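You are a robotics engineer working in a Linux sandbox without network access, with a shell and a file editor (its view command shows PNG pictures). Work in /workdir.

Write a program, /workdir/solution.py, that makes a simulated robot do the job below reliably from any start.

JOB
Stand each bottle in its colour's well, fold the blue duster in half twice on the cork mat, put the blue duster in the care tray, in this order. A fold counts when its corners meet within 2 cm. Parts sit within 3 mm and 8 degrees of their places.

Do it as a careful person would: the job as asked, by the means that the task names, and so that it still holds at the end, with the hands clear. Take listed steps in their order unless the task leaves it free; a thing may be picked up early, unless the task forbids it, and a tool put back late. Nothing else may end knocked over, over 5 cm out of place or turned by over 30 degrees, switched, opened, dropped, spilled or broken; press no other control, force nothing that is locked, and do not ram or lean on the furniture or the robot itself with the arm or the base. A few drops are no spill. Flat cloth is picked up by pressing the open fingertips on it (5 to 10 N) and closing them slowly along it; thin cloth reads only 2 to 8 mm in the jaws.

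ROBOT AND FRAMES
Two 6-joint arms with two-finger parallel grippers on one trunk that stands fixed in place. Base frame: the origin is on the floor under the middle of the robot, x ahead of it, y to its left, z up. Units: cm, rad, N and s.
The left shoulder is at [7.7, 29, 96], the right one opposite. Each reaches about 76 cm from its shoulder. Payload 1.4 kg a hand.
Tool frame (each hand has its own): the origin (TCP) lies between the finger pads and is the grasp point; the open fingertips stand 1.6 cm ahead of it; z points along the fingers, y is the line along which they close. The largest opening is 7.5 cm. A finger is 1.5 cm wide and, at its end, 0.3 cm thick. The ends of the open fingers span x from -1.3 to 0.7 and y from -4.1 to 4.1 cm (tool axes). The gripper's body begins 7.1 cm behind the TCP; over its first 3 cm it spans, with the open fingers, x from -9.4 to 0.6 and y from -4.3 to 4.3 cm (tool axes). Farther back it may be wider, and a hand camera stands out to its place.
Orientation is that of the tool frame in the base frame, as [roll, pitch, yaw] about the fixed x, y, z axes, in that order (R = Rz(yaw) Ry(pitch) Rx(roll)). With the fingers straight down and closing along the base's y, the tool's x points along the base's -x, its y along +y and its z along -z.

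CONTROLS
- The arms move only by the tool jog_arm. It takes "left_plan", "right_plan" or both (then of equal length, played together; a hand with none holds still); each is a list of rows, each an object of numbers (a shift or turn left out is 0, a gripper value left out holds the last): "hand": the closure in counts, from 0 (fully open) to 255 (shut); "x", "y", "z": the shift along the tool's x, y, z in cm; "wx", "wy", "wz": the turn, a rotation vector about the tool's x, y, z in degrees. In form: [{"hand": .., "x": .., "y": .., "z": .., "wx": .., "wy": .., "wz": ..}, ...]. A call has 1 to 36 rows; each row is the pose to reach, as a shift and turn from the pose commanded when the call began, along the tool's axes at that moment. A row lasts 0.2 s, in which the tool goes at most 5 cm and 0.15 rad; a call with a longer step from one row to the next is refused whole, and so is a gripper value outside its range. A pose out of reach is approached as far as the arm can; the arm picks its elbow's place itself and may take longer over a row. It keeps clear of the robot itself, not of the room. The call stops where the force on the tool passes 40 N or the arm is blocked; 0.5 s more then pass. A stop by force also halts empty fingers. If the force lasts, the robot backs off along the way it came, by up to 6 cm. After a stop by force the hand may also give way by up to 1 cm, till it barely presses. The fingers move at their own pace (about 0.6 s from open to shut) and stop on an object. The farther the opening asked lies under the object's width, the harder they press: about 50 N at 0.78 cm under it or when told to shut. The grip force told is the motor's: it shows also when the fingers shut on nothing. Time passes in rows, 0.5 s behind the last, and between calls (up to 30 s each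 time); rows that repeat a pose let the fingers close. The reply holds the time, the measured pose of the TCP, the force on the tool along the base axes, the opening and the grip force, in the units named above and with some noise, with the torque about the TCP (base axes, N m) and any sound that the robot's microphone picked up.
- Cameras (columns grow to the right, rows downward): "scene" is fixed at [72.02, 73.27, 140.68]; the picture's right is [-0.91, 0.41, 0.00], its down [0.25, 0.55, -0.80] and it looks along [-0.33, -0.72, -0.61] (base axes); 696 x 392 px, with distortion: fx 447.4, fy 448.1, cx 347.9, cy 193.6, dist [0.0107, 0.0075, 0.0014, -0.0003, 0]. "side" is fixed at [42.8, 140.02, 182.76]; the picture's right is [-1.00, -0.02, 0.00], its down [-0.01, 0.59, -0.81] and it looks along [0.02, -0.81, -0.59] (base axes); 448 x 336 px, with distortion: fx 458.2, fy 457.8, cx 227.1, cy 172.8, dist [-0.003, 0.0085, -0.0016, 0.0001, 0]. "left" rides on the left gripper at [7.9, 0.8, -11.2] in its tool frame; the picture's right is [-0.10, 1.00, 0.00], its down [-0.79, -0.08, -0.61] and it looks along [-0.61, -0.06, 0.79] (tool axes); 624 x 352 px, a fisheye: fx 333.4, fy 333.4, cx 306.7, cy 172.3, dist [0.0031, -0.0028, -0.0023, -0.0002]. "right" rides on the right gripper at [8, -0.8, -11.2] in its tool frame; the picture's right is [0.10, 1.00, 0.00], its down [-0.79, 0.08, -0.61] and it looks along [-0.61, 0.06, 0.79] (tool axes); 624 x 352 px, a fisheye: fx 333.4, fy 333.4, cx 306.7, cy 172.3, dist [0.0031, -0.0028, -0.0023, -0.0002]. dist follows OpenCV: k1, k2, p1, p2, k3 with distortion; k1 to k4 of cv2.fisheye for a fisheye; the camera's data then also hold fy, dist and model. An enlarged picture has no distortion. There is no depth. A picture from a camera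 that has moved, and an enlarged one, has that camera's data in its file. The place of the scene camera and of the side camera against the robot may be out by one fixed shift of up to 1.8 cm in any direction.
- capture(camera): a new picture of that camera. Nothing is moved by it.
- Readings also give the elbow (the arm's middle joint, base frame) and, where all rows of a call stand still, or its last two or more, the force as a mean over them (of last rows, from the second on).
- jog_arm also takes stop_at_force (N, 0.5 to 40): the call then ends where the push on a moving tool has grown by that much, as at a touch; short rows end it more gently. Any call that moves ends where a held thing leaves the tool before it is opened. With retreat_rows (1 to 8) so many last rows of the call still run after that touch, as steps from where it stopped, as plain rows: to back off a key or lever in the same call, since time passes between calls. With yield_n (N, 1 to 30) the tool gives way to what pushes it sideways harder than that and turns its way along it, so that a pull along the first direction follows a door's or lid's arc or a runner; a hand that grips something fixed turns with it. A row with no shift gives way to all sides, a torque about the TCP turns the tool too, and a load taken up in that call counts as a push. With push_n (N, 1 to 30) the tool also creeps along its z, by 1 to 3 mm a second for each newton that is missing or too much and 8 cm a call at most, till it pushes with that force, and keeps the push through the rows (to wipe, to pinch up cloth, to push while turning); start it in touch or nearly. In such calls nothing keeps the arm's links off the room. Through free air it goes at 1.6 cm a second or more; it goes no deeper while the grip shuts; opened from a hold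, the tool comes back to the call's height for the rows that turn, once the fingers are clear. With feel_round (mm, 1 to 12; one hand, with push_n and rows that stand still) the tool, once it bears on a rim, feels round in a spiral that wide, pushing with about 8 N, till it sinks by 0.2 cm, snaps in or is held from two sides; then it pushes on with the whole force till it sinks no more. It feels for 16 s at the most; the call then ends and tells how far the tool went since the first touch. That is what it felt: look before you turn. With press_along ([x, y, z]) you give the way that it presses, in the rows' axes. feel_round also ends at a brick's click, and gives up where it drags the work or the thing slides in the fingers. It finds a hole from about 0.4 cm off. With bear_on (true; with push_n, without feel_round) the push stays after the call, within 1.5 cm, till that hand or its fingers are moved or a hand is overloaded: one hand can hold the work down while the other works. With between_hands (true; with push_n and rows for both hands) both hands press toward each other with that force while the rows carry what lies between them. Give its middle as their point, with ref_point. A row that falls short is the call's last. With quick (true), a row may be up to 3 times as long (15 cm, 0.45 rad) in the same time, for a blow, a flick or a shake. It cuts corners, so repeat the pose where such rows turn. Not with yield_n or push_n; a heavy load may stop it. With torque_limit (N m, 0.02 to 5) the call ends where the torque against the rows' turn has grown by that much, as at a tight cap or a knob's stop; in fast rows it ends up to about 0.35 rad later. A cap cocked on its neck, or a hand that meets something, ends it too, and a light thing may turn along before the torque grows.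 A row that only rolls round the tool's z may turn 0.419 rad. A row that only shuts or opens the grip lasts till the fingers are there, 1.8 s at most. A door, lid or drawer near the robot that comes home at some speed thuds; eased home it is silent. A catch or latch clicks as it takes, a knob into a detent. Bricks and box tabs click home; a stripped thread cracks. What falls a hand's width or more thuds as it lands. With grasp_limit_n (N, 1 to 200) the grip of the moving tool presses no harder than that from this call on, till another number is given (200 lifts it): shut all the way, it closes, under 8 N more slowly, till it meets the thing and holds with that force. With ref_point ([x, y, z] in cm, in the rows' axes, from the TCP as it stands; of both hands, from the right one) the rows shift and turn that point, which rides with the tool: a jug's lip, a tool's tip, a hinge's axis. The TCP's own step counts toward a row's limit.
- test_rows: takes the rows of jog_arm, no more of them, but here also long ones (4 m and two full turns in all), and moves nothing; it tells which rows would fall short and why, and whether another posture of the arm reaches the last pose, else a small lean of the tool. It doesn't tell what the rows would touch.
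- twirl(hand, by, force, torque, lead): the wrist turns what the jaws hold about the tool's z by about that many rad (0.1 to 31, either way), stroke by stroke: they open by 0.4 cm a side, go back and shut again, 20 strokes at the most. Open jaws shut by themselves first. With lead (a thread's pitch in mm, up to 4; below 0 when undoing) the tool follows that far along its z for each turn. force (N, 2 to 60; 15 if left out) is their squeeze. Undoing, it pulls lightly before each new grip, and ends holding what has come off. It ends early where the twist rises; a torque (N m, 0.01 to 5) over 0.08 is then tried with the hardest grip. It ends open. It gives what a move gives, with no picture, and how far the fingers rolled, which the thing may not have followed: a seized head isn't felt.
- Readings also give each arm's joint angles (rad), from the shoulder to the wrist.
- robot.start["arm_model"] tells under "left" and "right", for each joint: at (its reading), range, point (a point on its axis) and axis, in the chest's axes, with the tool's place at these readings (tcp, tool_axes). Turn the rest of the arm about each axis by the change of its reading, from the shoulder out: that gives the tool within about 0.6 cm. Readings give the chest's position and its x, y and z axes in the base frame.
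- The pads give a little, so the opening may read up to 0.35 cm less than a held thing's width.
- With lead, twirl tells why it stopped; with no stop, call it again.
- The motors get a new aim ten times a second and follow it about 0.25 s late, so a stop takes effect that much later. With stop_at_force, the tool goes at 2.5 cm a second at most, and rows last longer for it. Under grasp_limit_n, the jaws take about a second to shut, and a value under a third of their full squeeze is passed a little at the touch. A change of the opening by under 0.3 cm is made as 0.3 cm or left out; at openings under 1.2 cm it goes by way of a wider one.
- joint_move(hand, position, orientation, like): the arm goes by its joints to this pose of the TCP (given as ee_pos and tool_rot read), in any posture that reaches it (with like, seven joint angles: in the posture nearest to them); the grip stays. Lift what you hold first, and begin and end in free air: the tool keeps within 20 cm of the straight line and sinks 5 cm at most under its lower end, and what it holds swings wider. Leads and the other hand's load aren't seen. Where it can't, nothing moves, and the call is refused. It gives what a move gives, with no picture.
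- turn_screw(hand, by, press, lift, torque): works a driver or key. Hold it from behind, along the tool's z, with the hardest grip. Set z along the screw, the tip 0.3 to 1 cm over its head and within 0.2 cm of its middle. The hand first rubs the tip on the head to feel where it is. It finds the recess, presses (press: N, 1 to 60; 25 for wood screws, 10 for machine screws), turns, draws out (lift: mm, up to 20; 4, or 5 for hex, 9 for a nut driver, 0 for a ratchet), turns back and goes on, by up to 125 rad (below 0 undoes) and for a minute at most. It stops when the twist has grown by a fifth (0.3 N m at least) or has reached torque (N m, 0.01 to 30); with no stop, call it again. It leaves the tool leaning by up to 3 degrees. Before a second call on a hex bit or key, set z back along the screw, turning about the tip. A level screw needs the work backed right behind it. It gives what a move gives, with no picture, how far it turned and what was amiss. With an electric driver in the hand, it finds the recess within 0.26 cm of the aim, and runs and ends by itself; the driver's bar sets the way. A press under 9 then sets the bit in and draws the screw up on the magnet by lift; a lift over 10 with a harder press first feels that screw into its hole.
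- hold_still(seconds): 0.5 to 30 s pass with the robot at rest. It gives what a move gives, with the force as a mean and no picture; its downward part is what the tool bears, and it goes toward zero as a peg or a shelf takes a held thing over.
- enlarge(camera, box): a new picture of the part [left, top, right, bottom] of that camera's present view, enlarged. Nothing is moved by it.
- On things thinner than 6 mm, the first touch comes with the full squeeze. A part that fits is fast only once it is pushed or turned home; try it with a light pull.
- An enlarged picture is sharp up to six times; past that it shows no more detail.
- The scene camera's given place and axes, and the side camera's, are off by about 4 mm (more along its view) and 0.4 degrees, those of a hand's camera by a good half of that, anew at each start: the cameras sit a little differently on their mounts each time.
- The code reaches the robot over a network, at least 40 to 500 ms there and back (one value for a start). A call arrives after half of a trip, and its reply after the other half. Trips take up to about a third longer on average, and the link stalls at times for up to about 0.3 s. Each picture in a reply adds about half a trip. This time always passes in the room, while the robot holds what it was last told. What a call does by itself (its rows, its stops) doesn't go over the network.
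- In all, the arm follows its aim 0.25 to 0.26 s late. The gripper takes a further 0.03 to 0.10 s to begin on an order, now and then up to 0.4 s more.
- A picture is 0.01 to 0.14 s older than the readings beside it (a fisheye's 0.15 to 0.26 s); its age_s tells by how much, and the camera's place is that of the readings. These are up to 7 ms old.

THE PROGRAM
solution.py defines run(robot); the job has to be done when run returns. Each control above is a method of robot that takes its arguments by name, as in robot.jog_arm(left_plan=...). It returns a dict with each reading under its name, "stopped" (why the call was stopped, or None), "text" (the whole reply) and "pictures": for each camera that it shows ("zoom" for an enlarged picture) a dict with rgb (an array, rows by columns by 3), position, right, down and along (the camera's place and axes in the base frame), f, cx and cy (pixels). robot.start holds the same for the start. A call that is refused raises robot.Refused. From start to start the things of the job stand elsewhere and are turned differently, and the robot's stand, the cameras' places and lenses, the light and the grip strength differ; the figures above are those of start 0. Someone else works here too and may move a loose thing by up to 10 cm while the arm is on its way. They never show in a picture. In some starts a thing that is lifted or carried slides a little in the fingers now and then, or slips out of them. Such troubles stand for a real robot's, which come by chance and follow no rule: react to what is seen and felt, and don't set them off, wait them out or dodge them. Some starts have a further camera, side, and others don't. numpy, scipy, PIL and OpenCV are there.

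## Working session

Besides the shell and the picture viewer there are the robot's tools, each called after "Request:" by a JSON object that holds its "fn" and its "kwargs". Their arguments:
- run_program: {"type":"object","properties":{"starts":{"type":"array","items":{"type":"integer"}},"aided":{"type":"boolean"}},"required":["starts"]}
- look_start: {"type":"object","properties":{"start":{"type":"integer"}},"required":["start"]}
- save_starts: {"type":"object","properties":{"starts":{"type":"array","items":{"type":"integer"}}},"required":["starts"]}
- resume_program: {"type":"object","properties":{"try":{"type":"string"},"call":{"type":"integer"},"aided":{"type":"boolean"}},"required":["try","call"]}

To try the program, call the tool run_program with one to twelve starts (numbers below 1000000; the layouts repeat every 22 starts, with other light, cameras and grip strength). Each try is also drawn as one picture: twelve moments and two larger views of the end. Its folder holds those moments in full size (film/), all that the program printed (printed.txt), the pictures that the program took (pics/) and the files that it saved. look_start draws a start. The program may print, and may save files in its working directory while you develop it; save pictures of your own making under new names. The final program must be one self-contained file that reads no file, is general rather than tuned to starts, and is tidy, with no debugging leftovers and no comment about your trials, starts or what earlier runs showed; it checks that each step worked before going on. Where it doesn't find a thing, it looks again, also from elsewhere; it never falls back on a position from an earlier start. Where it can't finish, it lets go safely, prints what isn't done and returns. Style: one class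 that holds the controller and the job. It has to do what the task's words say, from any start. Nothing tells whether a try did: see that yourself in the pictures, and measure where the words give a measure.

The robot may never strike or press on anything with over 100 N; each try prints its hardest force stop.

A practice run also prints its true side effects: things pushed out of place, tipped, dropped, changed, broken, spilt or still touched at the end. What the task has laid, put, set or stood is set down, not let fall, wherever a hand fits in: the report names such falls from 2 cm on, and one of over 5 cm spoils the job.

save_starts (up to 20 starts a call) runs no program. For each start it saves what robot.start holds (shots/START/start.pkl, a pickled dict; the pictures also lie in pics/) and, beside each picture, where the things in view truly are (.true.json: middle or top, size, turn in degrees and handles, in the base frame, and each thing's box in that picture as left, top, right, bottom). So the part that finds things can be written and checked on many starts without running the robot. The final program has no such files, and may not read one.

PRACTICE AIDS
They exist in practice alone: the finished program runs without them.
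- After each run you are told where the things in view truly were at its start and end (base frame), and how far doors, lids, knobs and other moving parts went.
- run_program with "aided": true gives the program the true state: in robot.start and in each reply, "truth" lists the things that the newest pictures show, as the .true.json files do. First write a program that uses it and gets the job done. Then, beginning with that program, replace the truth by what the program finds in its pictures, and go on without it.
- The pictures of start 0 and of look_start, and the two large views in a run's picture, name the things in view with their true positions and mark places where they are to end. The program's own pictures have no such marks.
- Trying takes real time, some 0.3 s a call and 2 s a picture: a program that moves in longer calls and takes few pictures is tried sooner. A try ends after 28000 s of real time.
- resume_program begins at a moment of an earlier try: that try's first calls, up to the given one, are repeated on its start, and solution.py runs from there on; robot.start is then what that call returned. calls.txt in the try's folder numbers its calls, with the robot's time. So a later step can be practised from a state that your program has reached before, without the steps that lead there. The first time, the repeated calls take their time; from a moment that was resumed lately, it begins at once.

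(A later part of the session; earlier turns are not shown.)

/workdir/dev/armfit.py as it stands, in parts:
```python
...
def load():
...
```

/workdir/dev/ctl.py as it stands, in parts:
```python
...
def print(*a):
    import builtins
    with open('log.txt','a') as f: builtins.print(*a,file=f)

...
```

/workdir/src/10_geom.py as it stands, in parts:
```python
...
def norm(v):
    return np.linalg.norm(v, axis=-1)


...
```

View /tmp/s.png

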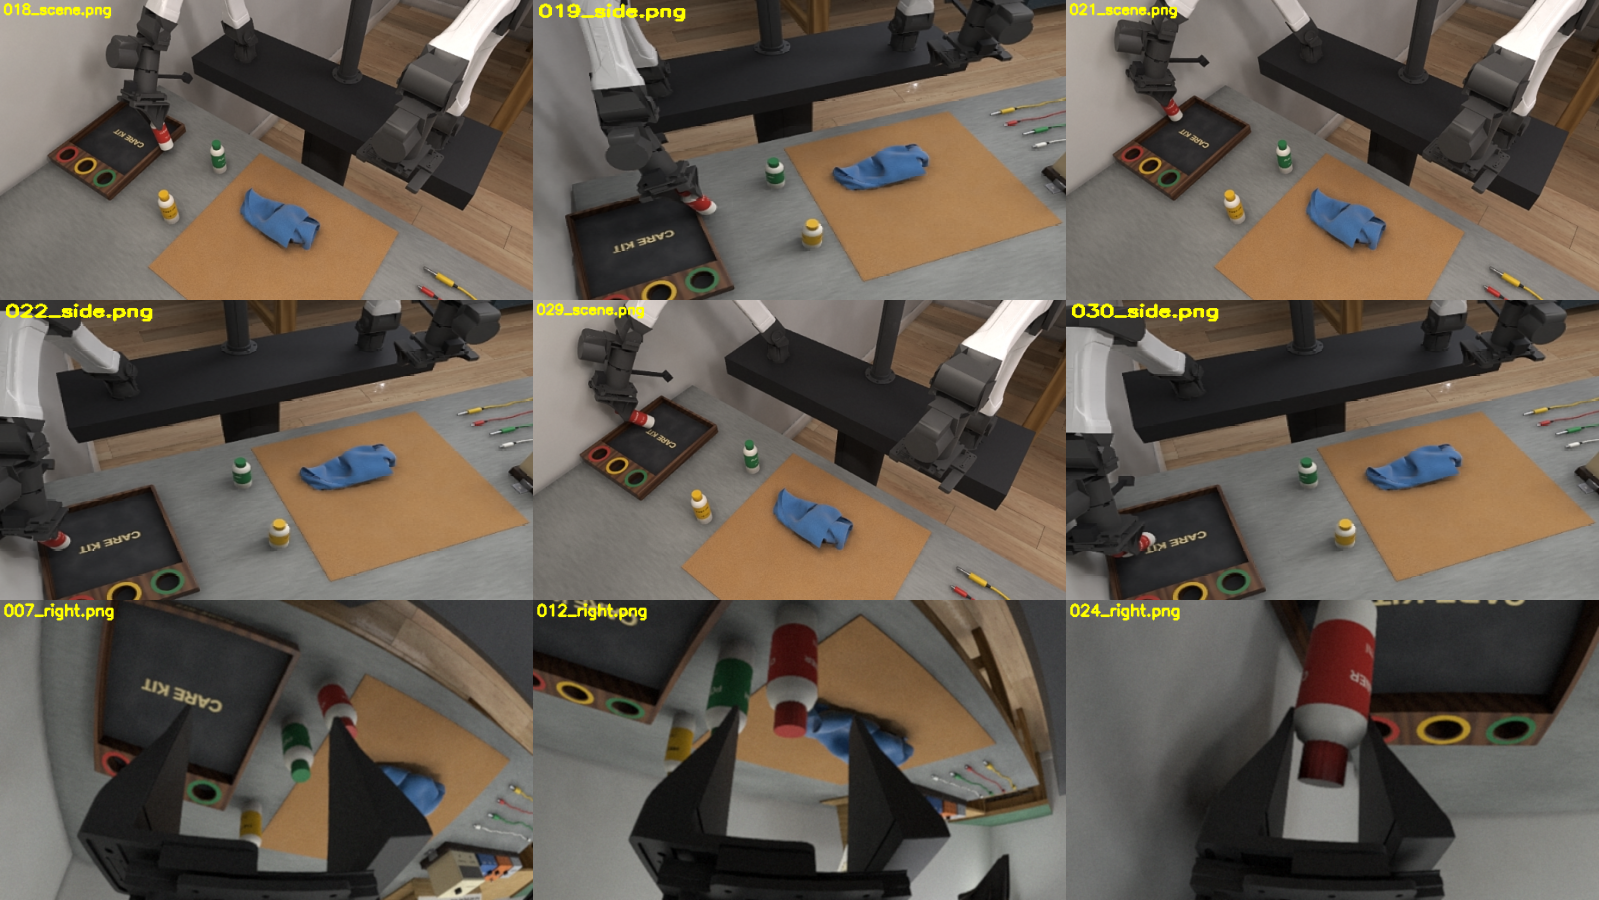

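```bash
cd /workdir; cat > dev/tray.py <<'E'
import pickle,sys,glob,numpy as np
for d in sorted(sum([glob.glob(f'/workdir/runs/{p}*') for p in sys.argv[1].split(',')],[])):
    try: c=pickle.load(open(d+'/calls.pkl','rb'))
    except Exception: continue
    last=None; out=[]; pn=0; pose=None
    for n,(name,k,rep) in enumerate(c):
        if 'right_ee_pos' in rep: pose=(rep['right_ee_pos'],rep['right_contact_force'],rep['right_gripper_width'])
        for t in rep.get('truth') or []:
            if t['name']=='care tray' and 'top' in t:
                v=np.r_[t['top'][:2],t.get('turn',t.get('yaw',t.get('turn_deg',0)))]
                if last is not None and abs(v-last).max()>1: out.append(f'\n   #{pn}-{n} {last}->{v} {pose}')
                last=v; pn=n
    if out: print(d[-12:],*out[:3])
E
python dev/tray.py 018,051,052,053; python -c "
import pickle
c=pickle.load(open('/workdir/runs/053_start6/calls.pkl','rb'))
print([t for t in c[15][2]['truth'] if 'tray' in t['name'] or 'clean' in t['name']]); print(c[14][1]); print(c[14][2]['text'])"
```

```text
/018_start15 
   #36-37 [ 39. -35. -90.]->[ 38.3 -39.2 -87. ] ([42.12, -26.03, 85.31], [1.9, 3.4, -0.4], 3.44) 
   #39-40 [ 38.3 -39.2 -87. ]->[ 37.9 -46.  -78. ] ([39.94, -31.93, 85.2], [0.3, 2.8, -1.3], 3.44) 
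   #42-43 [ 37.9 -46.  -78. ]->[ 40.4 -48.2 -90. ] ([49.28, -35.19, 84.88], [-3.1, 2.8, -0.9], 3.44)
/053_start19 
   #34-35 [ 34. -20. -90.]->[ 34.8 -24.1 -87. ] ([36.79, -11.2, 84.54], [0.0, 3.2, -1.8], 3.46) 
   #37-38 [ 34.8 -24.1 -87. ]->[ 35.9 -30.4 -81. ] ([37.14, -16.8, 84.21], [-0.1, 2.8, -1.4], 3.46) 
   #40-41 [ 35.9 -30.4 -81. ]->[ 38.2 -33.2 -90. ] ([48.38, -20.09, 84.08], [-1.8, 4.7, -1.6], 3.46)
s/053_start6 
   #13-14 [ 39. -30. -90.]->[ 45.6 -42.6 -87. ] ([42.27, -31.85, 85.1], [-1.2, 9.0, 0.7], 3.46)
s/053_start8 
   #86-87 [ 44. -30. -90.]->[ 43.6 -41.  -78. ] ([47.01, -27.3, 84.98], [0.6, 4.2, -1.0], 3.44)
[{'name': 'cleaner bottle', 'centre': [42.3, -30.5, 82.3], 'size': [3.5, 3.5, 10.8], 'yaw': -73.0, 'tilt': 15, 'foot_top_z': [76.5, 88.1]}, {'name': 'care tray', 'top': [45.6, -42.6, 74.6], 'size': [22.0, 22.0], 'yaw': -87.0}, {'name': 'care tray', 'centre': [48.6, -42.4, 75.5], 'size': [23.6, 29.6, 3.0], 'yaw': -87.0, 'tilt': 0, 'foot_top_z': [74.0, 77.0]}]
{'right_plan': [{'x': 0.3428694974087303, 'y': -2.243415529768261, 'z': -0.40439689726492317, 'wx': 1.8795660083619332, 'wy': -0.060306522716917645, 'wz': 3.133880866308662}, {'x': 0.6867476486500735, 'y': -4.4877125449555315, 'z': -0.808451940193903, 'wx': 3.7594839367968786, 'wy': -0.12255686022113828, 'wz': 6.267613666570396}, {'x': 1.0318967175994183, 'y': -6.732680433540208, 'z': -1.2121405132790757, 'wx': 5.639987851333999, 'wy': -0.1861378565467571, 'wz': 9.40107752335207}, {'x': 1.3785269390599757, 'y': -8.978049032948748, 'z': -1.6154700220446216, 'wx': 7.521221967788829, 'wy': -0.25036206958578844, 'wz': 12.534185470402427}, {'x': 1.7267754023636013, 'y': -11.223501638562864, 'z': -2.0184755583244276, 'wx': 9.403221942867534, 'wy': -0.3145290972262696, 'wz': 15.666894936888747}, {'x':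 2.076693395169841, 'y': -13.468698787400626, 'z': -2.421212355805633, 'wx': 11.285916563526389, 'wy': -0.37798812167800044, 'wz': 18.799210836441294}, {'x': 2.5214596887911607, 'y': -15.719372252531407, 'z': -2.6685847453798823, 'wx': 13.16909693895075, 'wy': -0.4400780880308092, 'wz': 21.931217600604555}, {'x': 2.968622785444026, 'y': -17.96917902156393, 'z': -2.9144111041384795, 'wx': 15.052591709840856, 'wy': -0.500497951640093, 'wz': 25.062970540250667}, {'x': 3.4171133176117943, 'y': -20.217794555325153, 'z': -3.1602429599817743, 'wx': 16.936160405467383, 'wy': -0.5589742391543369, 'wz': 28.194582324083655}, {'x': 3.866708579962513, 'y': -22.465012038928936, 'z': -3.406143620734821, 'wx': 18.819564352570218, 'wy': -0.6153666130972748, 'wz': 31.32618351108435}, {'x': 4.317168971035505, 'y': -24.710685511612304, 'z': -3.652163639629403, 'wx': 20.702586865935544, 'wy': -0.6696476366956808, 'wz': 34.45791305076277}, {'x': 4.768257303402433, 'y': -26.954723362880873, 'z': -3.898341989422057, 'wx': 22.58504407517646, 'wy': -0.7218760525342011, 'wz': 37.58991097927056}]}
t: 24.3
left_ee_pos: [27.18, 27.82, 96.63]
left_tool_rot: [-3.127, 0.037, 3.044]
left_contact_force: [-0.3, 0.0, 0.2]
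left_ft_torque: [-0.01, -0.01, 0.0]
left_gripper_width: 7.5
left_grasp_force: 0.1
left_joint angles: [0.093, -0.091, 0.0, 1.96, 1.234, 1.557, -0.005]
left_elbow: [5.59, 30.01, 122.3]
right_ee_pos: [42.27, -31.85, 85.1]
right_tool_rot: [2.882, 0.545, 2.951]
right_contact_force: [-1.2, 9.0, 0.7]
right_ft_torque: [0.71, -0.06, 0.03]
right_gripper_width: 3.46
right_grasp_force: 32.7
right_joint angles: [-0.166, 0.187, 0.0, 2.236, 0.169, 1.323, 0.023]
right_elbow: [12.81, -31.1, 121.9]
right joints allow a turn about the tool's z of: [2.094, -2.094]
chest position: [0.02, 0.03, 95.99]
chest axes: [[1.0, 0.0, 0.0], [0.0, 1.0, -0.0002], [0.0, 0.0002, 1.0]]
```

```bash
cd /workdir; cat > dev/feet.py <<'E'
import pickle,sys,glob,numpy as np
from scipy.spatial.transform import Rotation
for d in sorted(sum([glob.glob(f'/workdir/runs/{p}*') for p in sys.argv[1].split(',')],[])):
    try: c=pickle.load(open(d+'/calls.pkl','rb'))
    except Exception: continue
    out=[]; pose=None; held=False; first=None
    for n,(name,k,rep) in enumerate(c):
        if 'right_ee_pos' in rep:
            pose=np.array(rep['right_ee_pos']); h=abs(rep['right_gripper_width']-3.48)<.2
            if h and not held: out.append(' |'); 
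            if held and rep['right_gripper_width']<3: out.append('OUT')
            held=h
        if held:
            for t in rep.get('truth') or []:
                if 'bottle' in t['name'] and np.linalg.norm(np.array(t['centre'])-pose)<5.5:
                    s=f"{t['foot_top_z'][0]-74:.1f}/{pose[2]-t['centre'][2]:.1f}"+(f"t{t['tilt']}" if t['tilt']>4 else '')
                    if s!=out[-1]: out.append(s)
    print(d[-12:],' '.join(out)[:200])
E
python dev/feet.py 018,051,053
```

```text
s/018_start1  | 0.0/0.4 3.8/0.5 5.5/0.4 5.3/0.4 4.3/0.4 3.8/0.4 3.2/0.5 1.7/0.4 0.6/0.4  | 0.0/0.6 4.4/0.7 0.6/4.5t8 0.9/4.2t30 0.7/4.5t28 0.4/4.4t29 0.2/4.1t39 0.2/3.9t43 1.7/4.0t45 2.9/3.5t53 2.8/3.4t54 2.9/3.4t
/018_start12  | 0.0/0.6 3.8/0.6 5.1/0.4 5.6/0.5 5.5/0.5 4.3/0.5 3.7/0.5 3.2/0.5 2.1/0.5 0.6/0.5  | 0.0/0.6 3.4/0.7 5.6/0.5 5.7/0.4 4.6/0.5 3.7/0.5 3.2/0.5 3.1/0.5 1.9/0.5 0.6/0.5  | 0.0/0.5 3.5/0.6 5.5/0.2 5.4/0.3
/018_start13  | 0.0/0.6 3.8/0.6 5.4/0.7 5.2/0.6 4.4/0.6 3.5/0.6 1.7/0.6 0.6/0.6  | 0.0/0.6 4.0/0.7 5.8/0.6 5.6/0.6 4.2/0.6 3.5/0.7 3.1/0.6 1.8/0.6 0.6/0.5  | 0.0/1.1 3.4/1.2 5.2/0.6 5.6/0.8 4.5/1.0 3.5/0.9 1.9/0.9
/018_start14  | 0.0/1.0 4.0/1.0 5.4/0.9 5.4/1.0 4.1/1.0 3.3/1.0 1.5/0.8 0.6/0.9  | 0.0/1.0 3.7/1.1 5.4/0.9 5.3/1.0 4.3/1.0 3.5/1.1 3.2/1.0 1.7/1.0 0.6/1.0  | 0.0/0.9 3.5/1.0 5.2/0.8 5.7/0.8 4.2/0.8 3.4/0.8 1.8/0.8
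/018_start15  | 0.0/0.5 4.1/0.6 5.1/0.6 4.5/0.6 3.5/0.6 3.1/0.6 1.6/0.7 0.6/0.6  | 0.0/0.4 0.3/4.0 1.8/4.0 1.4/4.0 1.3/3.8t20 3.2/4.1t12 0.4/4.2t13 1.5/4.2t14 0.5/4.3t5 6.0/4.2t5 1.4/4.1t19 1.3/4.2t19 1.1/3.9t29 1
/018_start20  | 0.0/0.1 4.1/0.2 4.8/0.1 4.7/0.2 4.8/0.2 4.4/0.1 3.5/0.1 1.9/0.1 0.6/0.1  | 0.0/-0.4 3.9/-0.4 5.3/-0.4 5.5/-0.5 4.5/-0.4 3.6/-0.4 1.9/-0.4 0.6/-0.4  | 0.0/-0.2 3.6/-0.1 5.0/0.0 5.2/-0.1 4.4/-0.1 3.8
/018_start21  | 0.0/0.2 4.0/0.2 5.3/0.2 4.8/0.2 4.3/0.2 3.5/0.2 1.8/0.2 0.6/0.3  | 0.0/0.5 3.9/0.6 5.2/0.4 5.2/0.5 4.3/0.5 3.5/0.5 2.1/0.5 0.6/0.5  | 0.0/0.4 3.5/0.5 5.1/0.5 5.7/0.5 4.3/0.6 3.2/0.6 2.1/0.5 0.6/0.6
s/018_start3  | 0.0/0.4 4.2/0.4 5.3/0.2 5.3/0.3 4.3/0.3 4.2/0.3 2.8/0.2 1.1/0.2  | 0.0/0.4 3.9/0.4 5.3/0.3 5.2/0.3 4.5/0.3 3.6/0.3 2.0/0.3 0.6/0.3  | 0.0/0.4 3.1/0.5 5.0/0.2 5.5/0.2 4.1/0.2 3.6/0.1 3.1/0.2 1.7/0.2
s/018_start4  | 0.0/0.7 3.6/0.8 5.3/0.6 5.4/0.7 4.2/0.7 3.7/0.8 2.8/0.7 2.9/0.8 2.8/0.7 1.1/0.8 0.6/0.8  | 0.0/0.5 3.7/0.5 5.4/0.3 5.4/0.4 4.4/0.4 3.2/0.5 1.8/0.4 0.6/0.4  | 0.0/0.6 3.2/0.7 5.3/0.4 5.7/0.4 4.1/0.5
s/018_start9  | 0.0/0.5 4.0/0.6 4.9/0.4 4.7/0.5 4.6/0.6 4.1/0.5 3.6/0.5 3.4/0.6 1.8/0.6 0.6/0.5  | 0.0/0.3 3.7/0.3 5.1/0.2 5.6/0.3 4.3/0.3 3.0/0.3 2.8/0.2 1.3/0.3 0.6/0.3  | 0.0/0.4 3.3/0.5 5.1/0.4 5.4/0.3 4.5/0.4
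s/051_start0  | 0.0/0.7 3.7/0.7 5.2/0.5 5.1/0.5 4.3/0.5 3.4/0.5 3.1/0.6 2.1/0.5 0.6/0.5  | 0.0/0.4 3.8/0.5 5.4/0.3 5.5/0.2 3.6/0.4 3.5/0.3 2.3/0.2 1.9/0.2 0.6/0.3  | 0.0/1.0 3.4/1.0 5.2/1.0 5.3/1.0 4.3/1.0 3.4/1.2
s/051_start1  | 0.0/0.4 3.9/0.4 5.4/0.4 5.1/0.5 4.2/0.5 3.7/0.5 3.1/0.5 2.1/0.5 0.6/0.5  | 0.0/0.8 3.9/1.1 4.4/0.6 4.4/0.8 5.2/0.7 4.2/0.8 3.3/0.7 1.6/0.8 0.6/0.7  | 0.0/0.6 3.5/0.7 5.1/0.5 5.7/0.5 4.3/0.5 3.2/0.5
/051_start10  | 0.0/0.7 4.1/0.8 5.4/0.6 5.2/0.7 4.4/0.6 3.6/0.6 1.8/0.6 0.6/0.6  | 0.0/1.1 3.8/1.0 4.9/1.1 5.3/1.0 4.1/1.0 3.4/1.0 1.7/1.0 0.6/1.0  | 0.0/0.8 3.9/0.8 5.2/0.5 5.3/0.4 5.2/0.5 4.4/0.5 3.8/0.4 2.1/0.4
s/051_start2  | 0.0/0.3 3.9/0.4 5.6/0.2 5.6/0.3 5.6/0.2 4.5/0.3 3.7/0.3 1.8/0.4 0.6/0.3  | 0.0/0.5 3.4/0.6 5.1/0.4 5.7/0.4 4.5/0.4 3.5/0.4 1.6/0.3 0.6/0.4  | 0.0/1.6 2.9/1.6 4.6/1.2 5.3/1.2 4.3/1.3 5.2/1.2 4.2/1.2
/051_start21  | 0.0/0.2 4.1/0.2 5.5/0.1 4.9/0.4 4.2/0.3 3.3/0.3 2.9/0.2 2.9/0.1 4.9/0.3 5.8/0.2 4.3/0.3 3.6/0.2 1.8/0.2 0.6/0.3  | 0.0/0.4 3.8/0.5 5.4/0.5 5.2/0.5 4.1/0.5 3.2/0.5 1.7/0.6 0.6/0.5  | 0.0/0.4 3.4/0.4
s/051_start3  | 0.0/0.3 4.2/0.4 5.3/0.2 5.3/0.3 5.3/0.2 4.5/0.3 3.5/0.2 1.9/0.3 0.6/0.2  | 0.0/0.4 3.8/0.5 5.2/0.3 5.1/0.3 4.6/0.3 3.7/0.3 1.9/0.4 0.6/0.3  | 0.0/0.4 3.0/0.3 5.1/0.1 5.4/0.4 4.5/0.4 3.6/0.4 2.0/0.4
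s/051_start4  | 0.0/0.8 3.6/0.9 5.4/0.7 4.1/0.7 3.7/0.8 3.1/0.8 1.8/0.8 0.6/0.7  | 0.0/0.6 3.6/0.6 5.7/0.4 5.2/0.5 4.1/0.6 2.9/0.6 3.6/0.5 2.6/0.4 2.3/0.5 0.6/0.5  | 0.0/0.8 3.3/0.8 5.2/0.7 5.7/0.6 4.1/0.7 3.5/0.6
s/051_start5  | 0.0/0.2 4.0/0.3 5.3/-0.1 5.2/-0.1 4.1/-0.1 3.6/-0.1 3.1/-0.1 1.7/-0.1 0.6/-0.0  | 0.0/-0.3 3.9/-0.2 5.6/-0.4 5.5/-0.4 4.4/-0.5 3.5/-0.4 1.7/-0.4 0.6/-0.4  | 0.0/0.1 2.7/0.2 5.1/0.4 5.5/0.3 5.4/0.3 
s/051_start6  | 0.0/0.3 4.0/0.3 5.2/0.2 5.1/0.3 5.0/0.3 4.1/0.3 3.8/0.3 3.5/0.3 3.2/0.3 1.8/0.2 0.6/0.3  | 0.0/0.3 3.9/0.3 5.2/0.2 5.1/0.3 4.2/0.4 3.6/0.4 3.3/0.4 1.7/0.3 0.6/0.3  | 0.0/0.4 3.4/0.4 5.2/0.3 5.3/0.4
s/051_start7  | 0.0/0.5 3.8/0.6 4.9/0.6 5.2/0.6 4.3/0.6 3.6/0.6 3.2/0.6 2.0/0.6 0.6/0.6  | 0.0/0.8 3.2/0.9 5.3/0.7 5.4/0.6 5.6/0.7 4.0/0.7 3.7/0.7 3.3/0.7 1.7/0.7 0.6/0.7  | 0.0/0.7 3.7/0.8 5.2/0.6 5.1/0.6 5.7/0.6
s/053_start0  | 0.0/0.5 3.5/0.5 5.1/0.3 5.0/0.4 4.4/0.4 4.0/0.3 3.5/0.4 1.9/0.3 0.6/0.3  | 0.0/0.5 3.3/0.5 5.4/0.3 5.5/0.3 4.3/0.3 3.5/0.2 3.4/0.3 2.0/0.3 0.6/0.3  | 0.0/0.6 2.5/0.7 5.2/0.7 5.3/0.6 1.9/0.7 0.6/0.6
s/053_start1  | 0.0/0.4 3.8/0.5 5.2/0.4 5.1/0.4 4.1/0.4 3.9/0.4 3.3/0.5 1.8/0.4 0.6/0.5  | 0.0/0.7 3.7/0.8 4.5/0.6 5.1/0.7 4.4/0.6 2.9/0.7 3.3/0.7 2.7/0.7 2.2/0.7 1.7/0.7 0.6/0.8  | 0.0/0.8 3.2/0.8 4.8/0.7 5.4/0.7
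/053_start11  | 0.0/0.1 3.8/0.1 5.1/-0.0 5.0/0.0 4.3/0.1 3.7/0.1 3.3/0.0 1.7/0.0 0.6/0.1  | 0.0/-0.1 3.8/-0.0 5.0/-0.1 5.2/-0.1 4.0/-0.0 3.5/0.0 3.3/-0.1 1.9/-0.1 0.6/-0.1  | 0.0/0.1 2.6/0.2 5.2/0.1 5.4/0.1 5.3/0.
/053_start16  | 0.0/1.5 3.4/1.6 5.7/1.3 4.9/1.5 4.4/1.4 3.7/1.4 2.1/1.4 0.6/1.3  | 0.0/2.4 3.1/2.5 5.1/2.3 1.9/2.3 0.6/2.3  | 0.6/1.8 3.7/2.0 2.2/1.9 0.6/1.8  | 0.6/1.8 3.7/1.9 2.1/1.9 0.6/1.8  | 0.6/1.6 4.1/1.8 2
/053_start19  | 0.0/0.3 3.9/0.4 4.6/0.1 4.5/0.1 4.2/0.1 3.6/0.2 3.2/0.1 1.6/0.1 0.6/0.2  | 0.0/-0.3 0.2/3.3 1.8/3.1 1.6/3.2 1.5/3.2 2.5/3.1t15 3.0/3.1t7 1.0/3.2 0.9/3.2 0.5/3.3t6 2.8/3.3t7 1.7/3.1 1.8/3.1 0.5/3.2t
s/053_start2  | 0.0/0.3 3.6/0.3 5.4/0.2 5.5/0.2 5.4/0.4 4.5/0.3 3.8/0.3 2.9/0.2 3.3/0.4 2.9/0.4 2.7/0.2 1.8/0.3 0.6/0.3  | 0.0/0.4 3.2/0.6 5.1/0.3 5.6/0.2 3.9/0.3 3.7/0.3 3.2/0.3 2.6/0.2 1.8/0.3 0.6/0.2  | 0.0/1.4
s/053_start3  | 0.0/0.4 3.8/0.5 5.1/0.2 5.0/0.4 5.0/0.3 4.2/0.4 3.7/0.3 3.0/0.4 1.9/0.4 0.6/0.3  | 0.0/0.3 OUT  | 0.0/0.3 3.7/0.4 5.0/0.2 5.1/0.3 3.9/0.3 3.4/0.2 2.8/0.3 2.1/0.3 0.6/0.3  | 0.0/0.2 2.8/0.3 4.8/0.3 
s/053_start4  | 0.0/0.8 3.3/0.8 5.2/0.6 5.2/0.7 4.3/0.8 3.6/0.7 2.9/0.7 0.9/0.7 0.6/0.7  | 0.0/0.6 3.4/0.7 5.4/0.5 5.0/0.5 4.2/0.5 3.6/0.5 1.2/0.6 1.1/0.5 0.6/0.6  | 0.0/0.6 3.2/0.6 5.0/0.3 5.6/0.5 4.3/0.4 3.4/0.4
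s/053_start6  | 0.0/0.2 1.1/3.0 2.5/2.8t15 3.8/3.1t9 3.0/3.1t10 0.8/3.1t29 4.1/3.1t27 2.2/2.7t38 2.5/2.7t39 1.9/2.4t55 2.4/2.4t54 2.4/2.3t55 2.1/2.3t56 2.1/2.0t63 1.9/1.8t65 2.7/1.9t70 7.6/0.5t95 7.6/0.5t96 6.7/0.
s/053_start7  | 0.0/0.7 3.6/0.7 4.6/0.7 4.9/0.6 4.2/0.7 3.9/0.7 3.4/0.7 2.1/0.7 0.6/0.7  | 0.0/0.7 3.0/0.7 5.3/0.6 5.6/0.6 4.4/0.6 3.5/0.6 1.8/0.6 0.6/0.6  | 0.0/0.7 3.4/0.7 5.2/0.6 5.3/0.6 4.5/0.6 3.3/0.6 1.8/0.6
s/053_start8  | 0.0/0.5 3.9/0.5 5.4/0.2 5.2/0.4 3.4/0.5 2.9/0.4 2.9/0.3 3.7/0.5 OUT  | 0.0/0.6 3.8/0.6 5.3/0.5 4.9/0.6 4.2/0.6 3.5/0.7 3.0/0.7 1.8/0.7 0.6/0.6  | 0.6/0.2 4.3/0.3 5.2/0.3 5.7/0.3 5.7/0.4 4.3/0.3 3.7
s/053_start9  | 0.0/0.4 3.9/0.5 4.5/0.3 4.1/0.4 3.8/0.4 3.3/0.5 1.8/0.4 0.6/0.4  | 0.0/0.0 3.5/0.1 5.0/0.0 5.5/0.0 4.5/0.1 3.6/0.1 2.1/0.1 0.6/0.1  | 0.0/0.2 3.3/0.3 5.0/0.0 5.6/0.1 4.5/0.1 3.3/0.1 3.0/0.1 2.7/0.1
```

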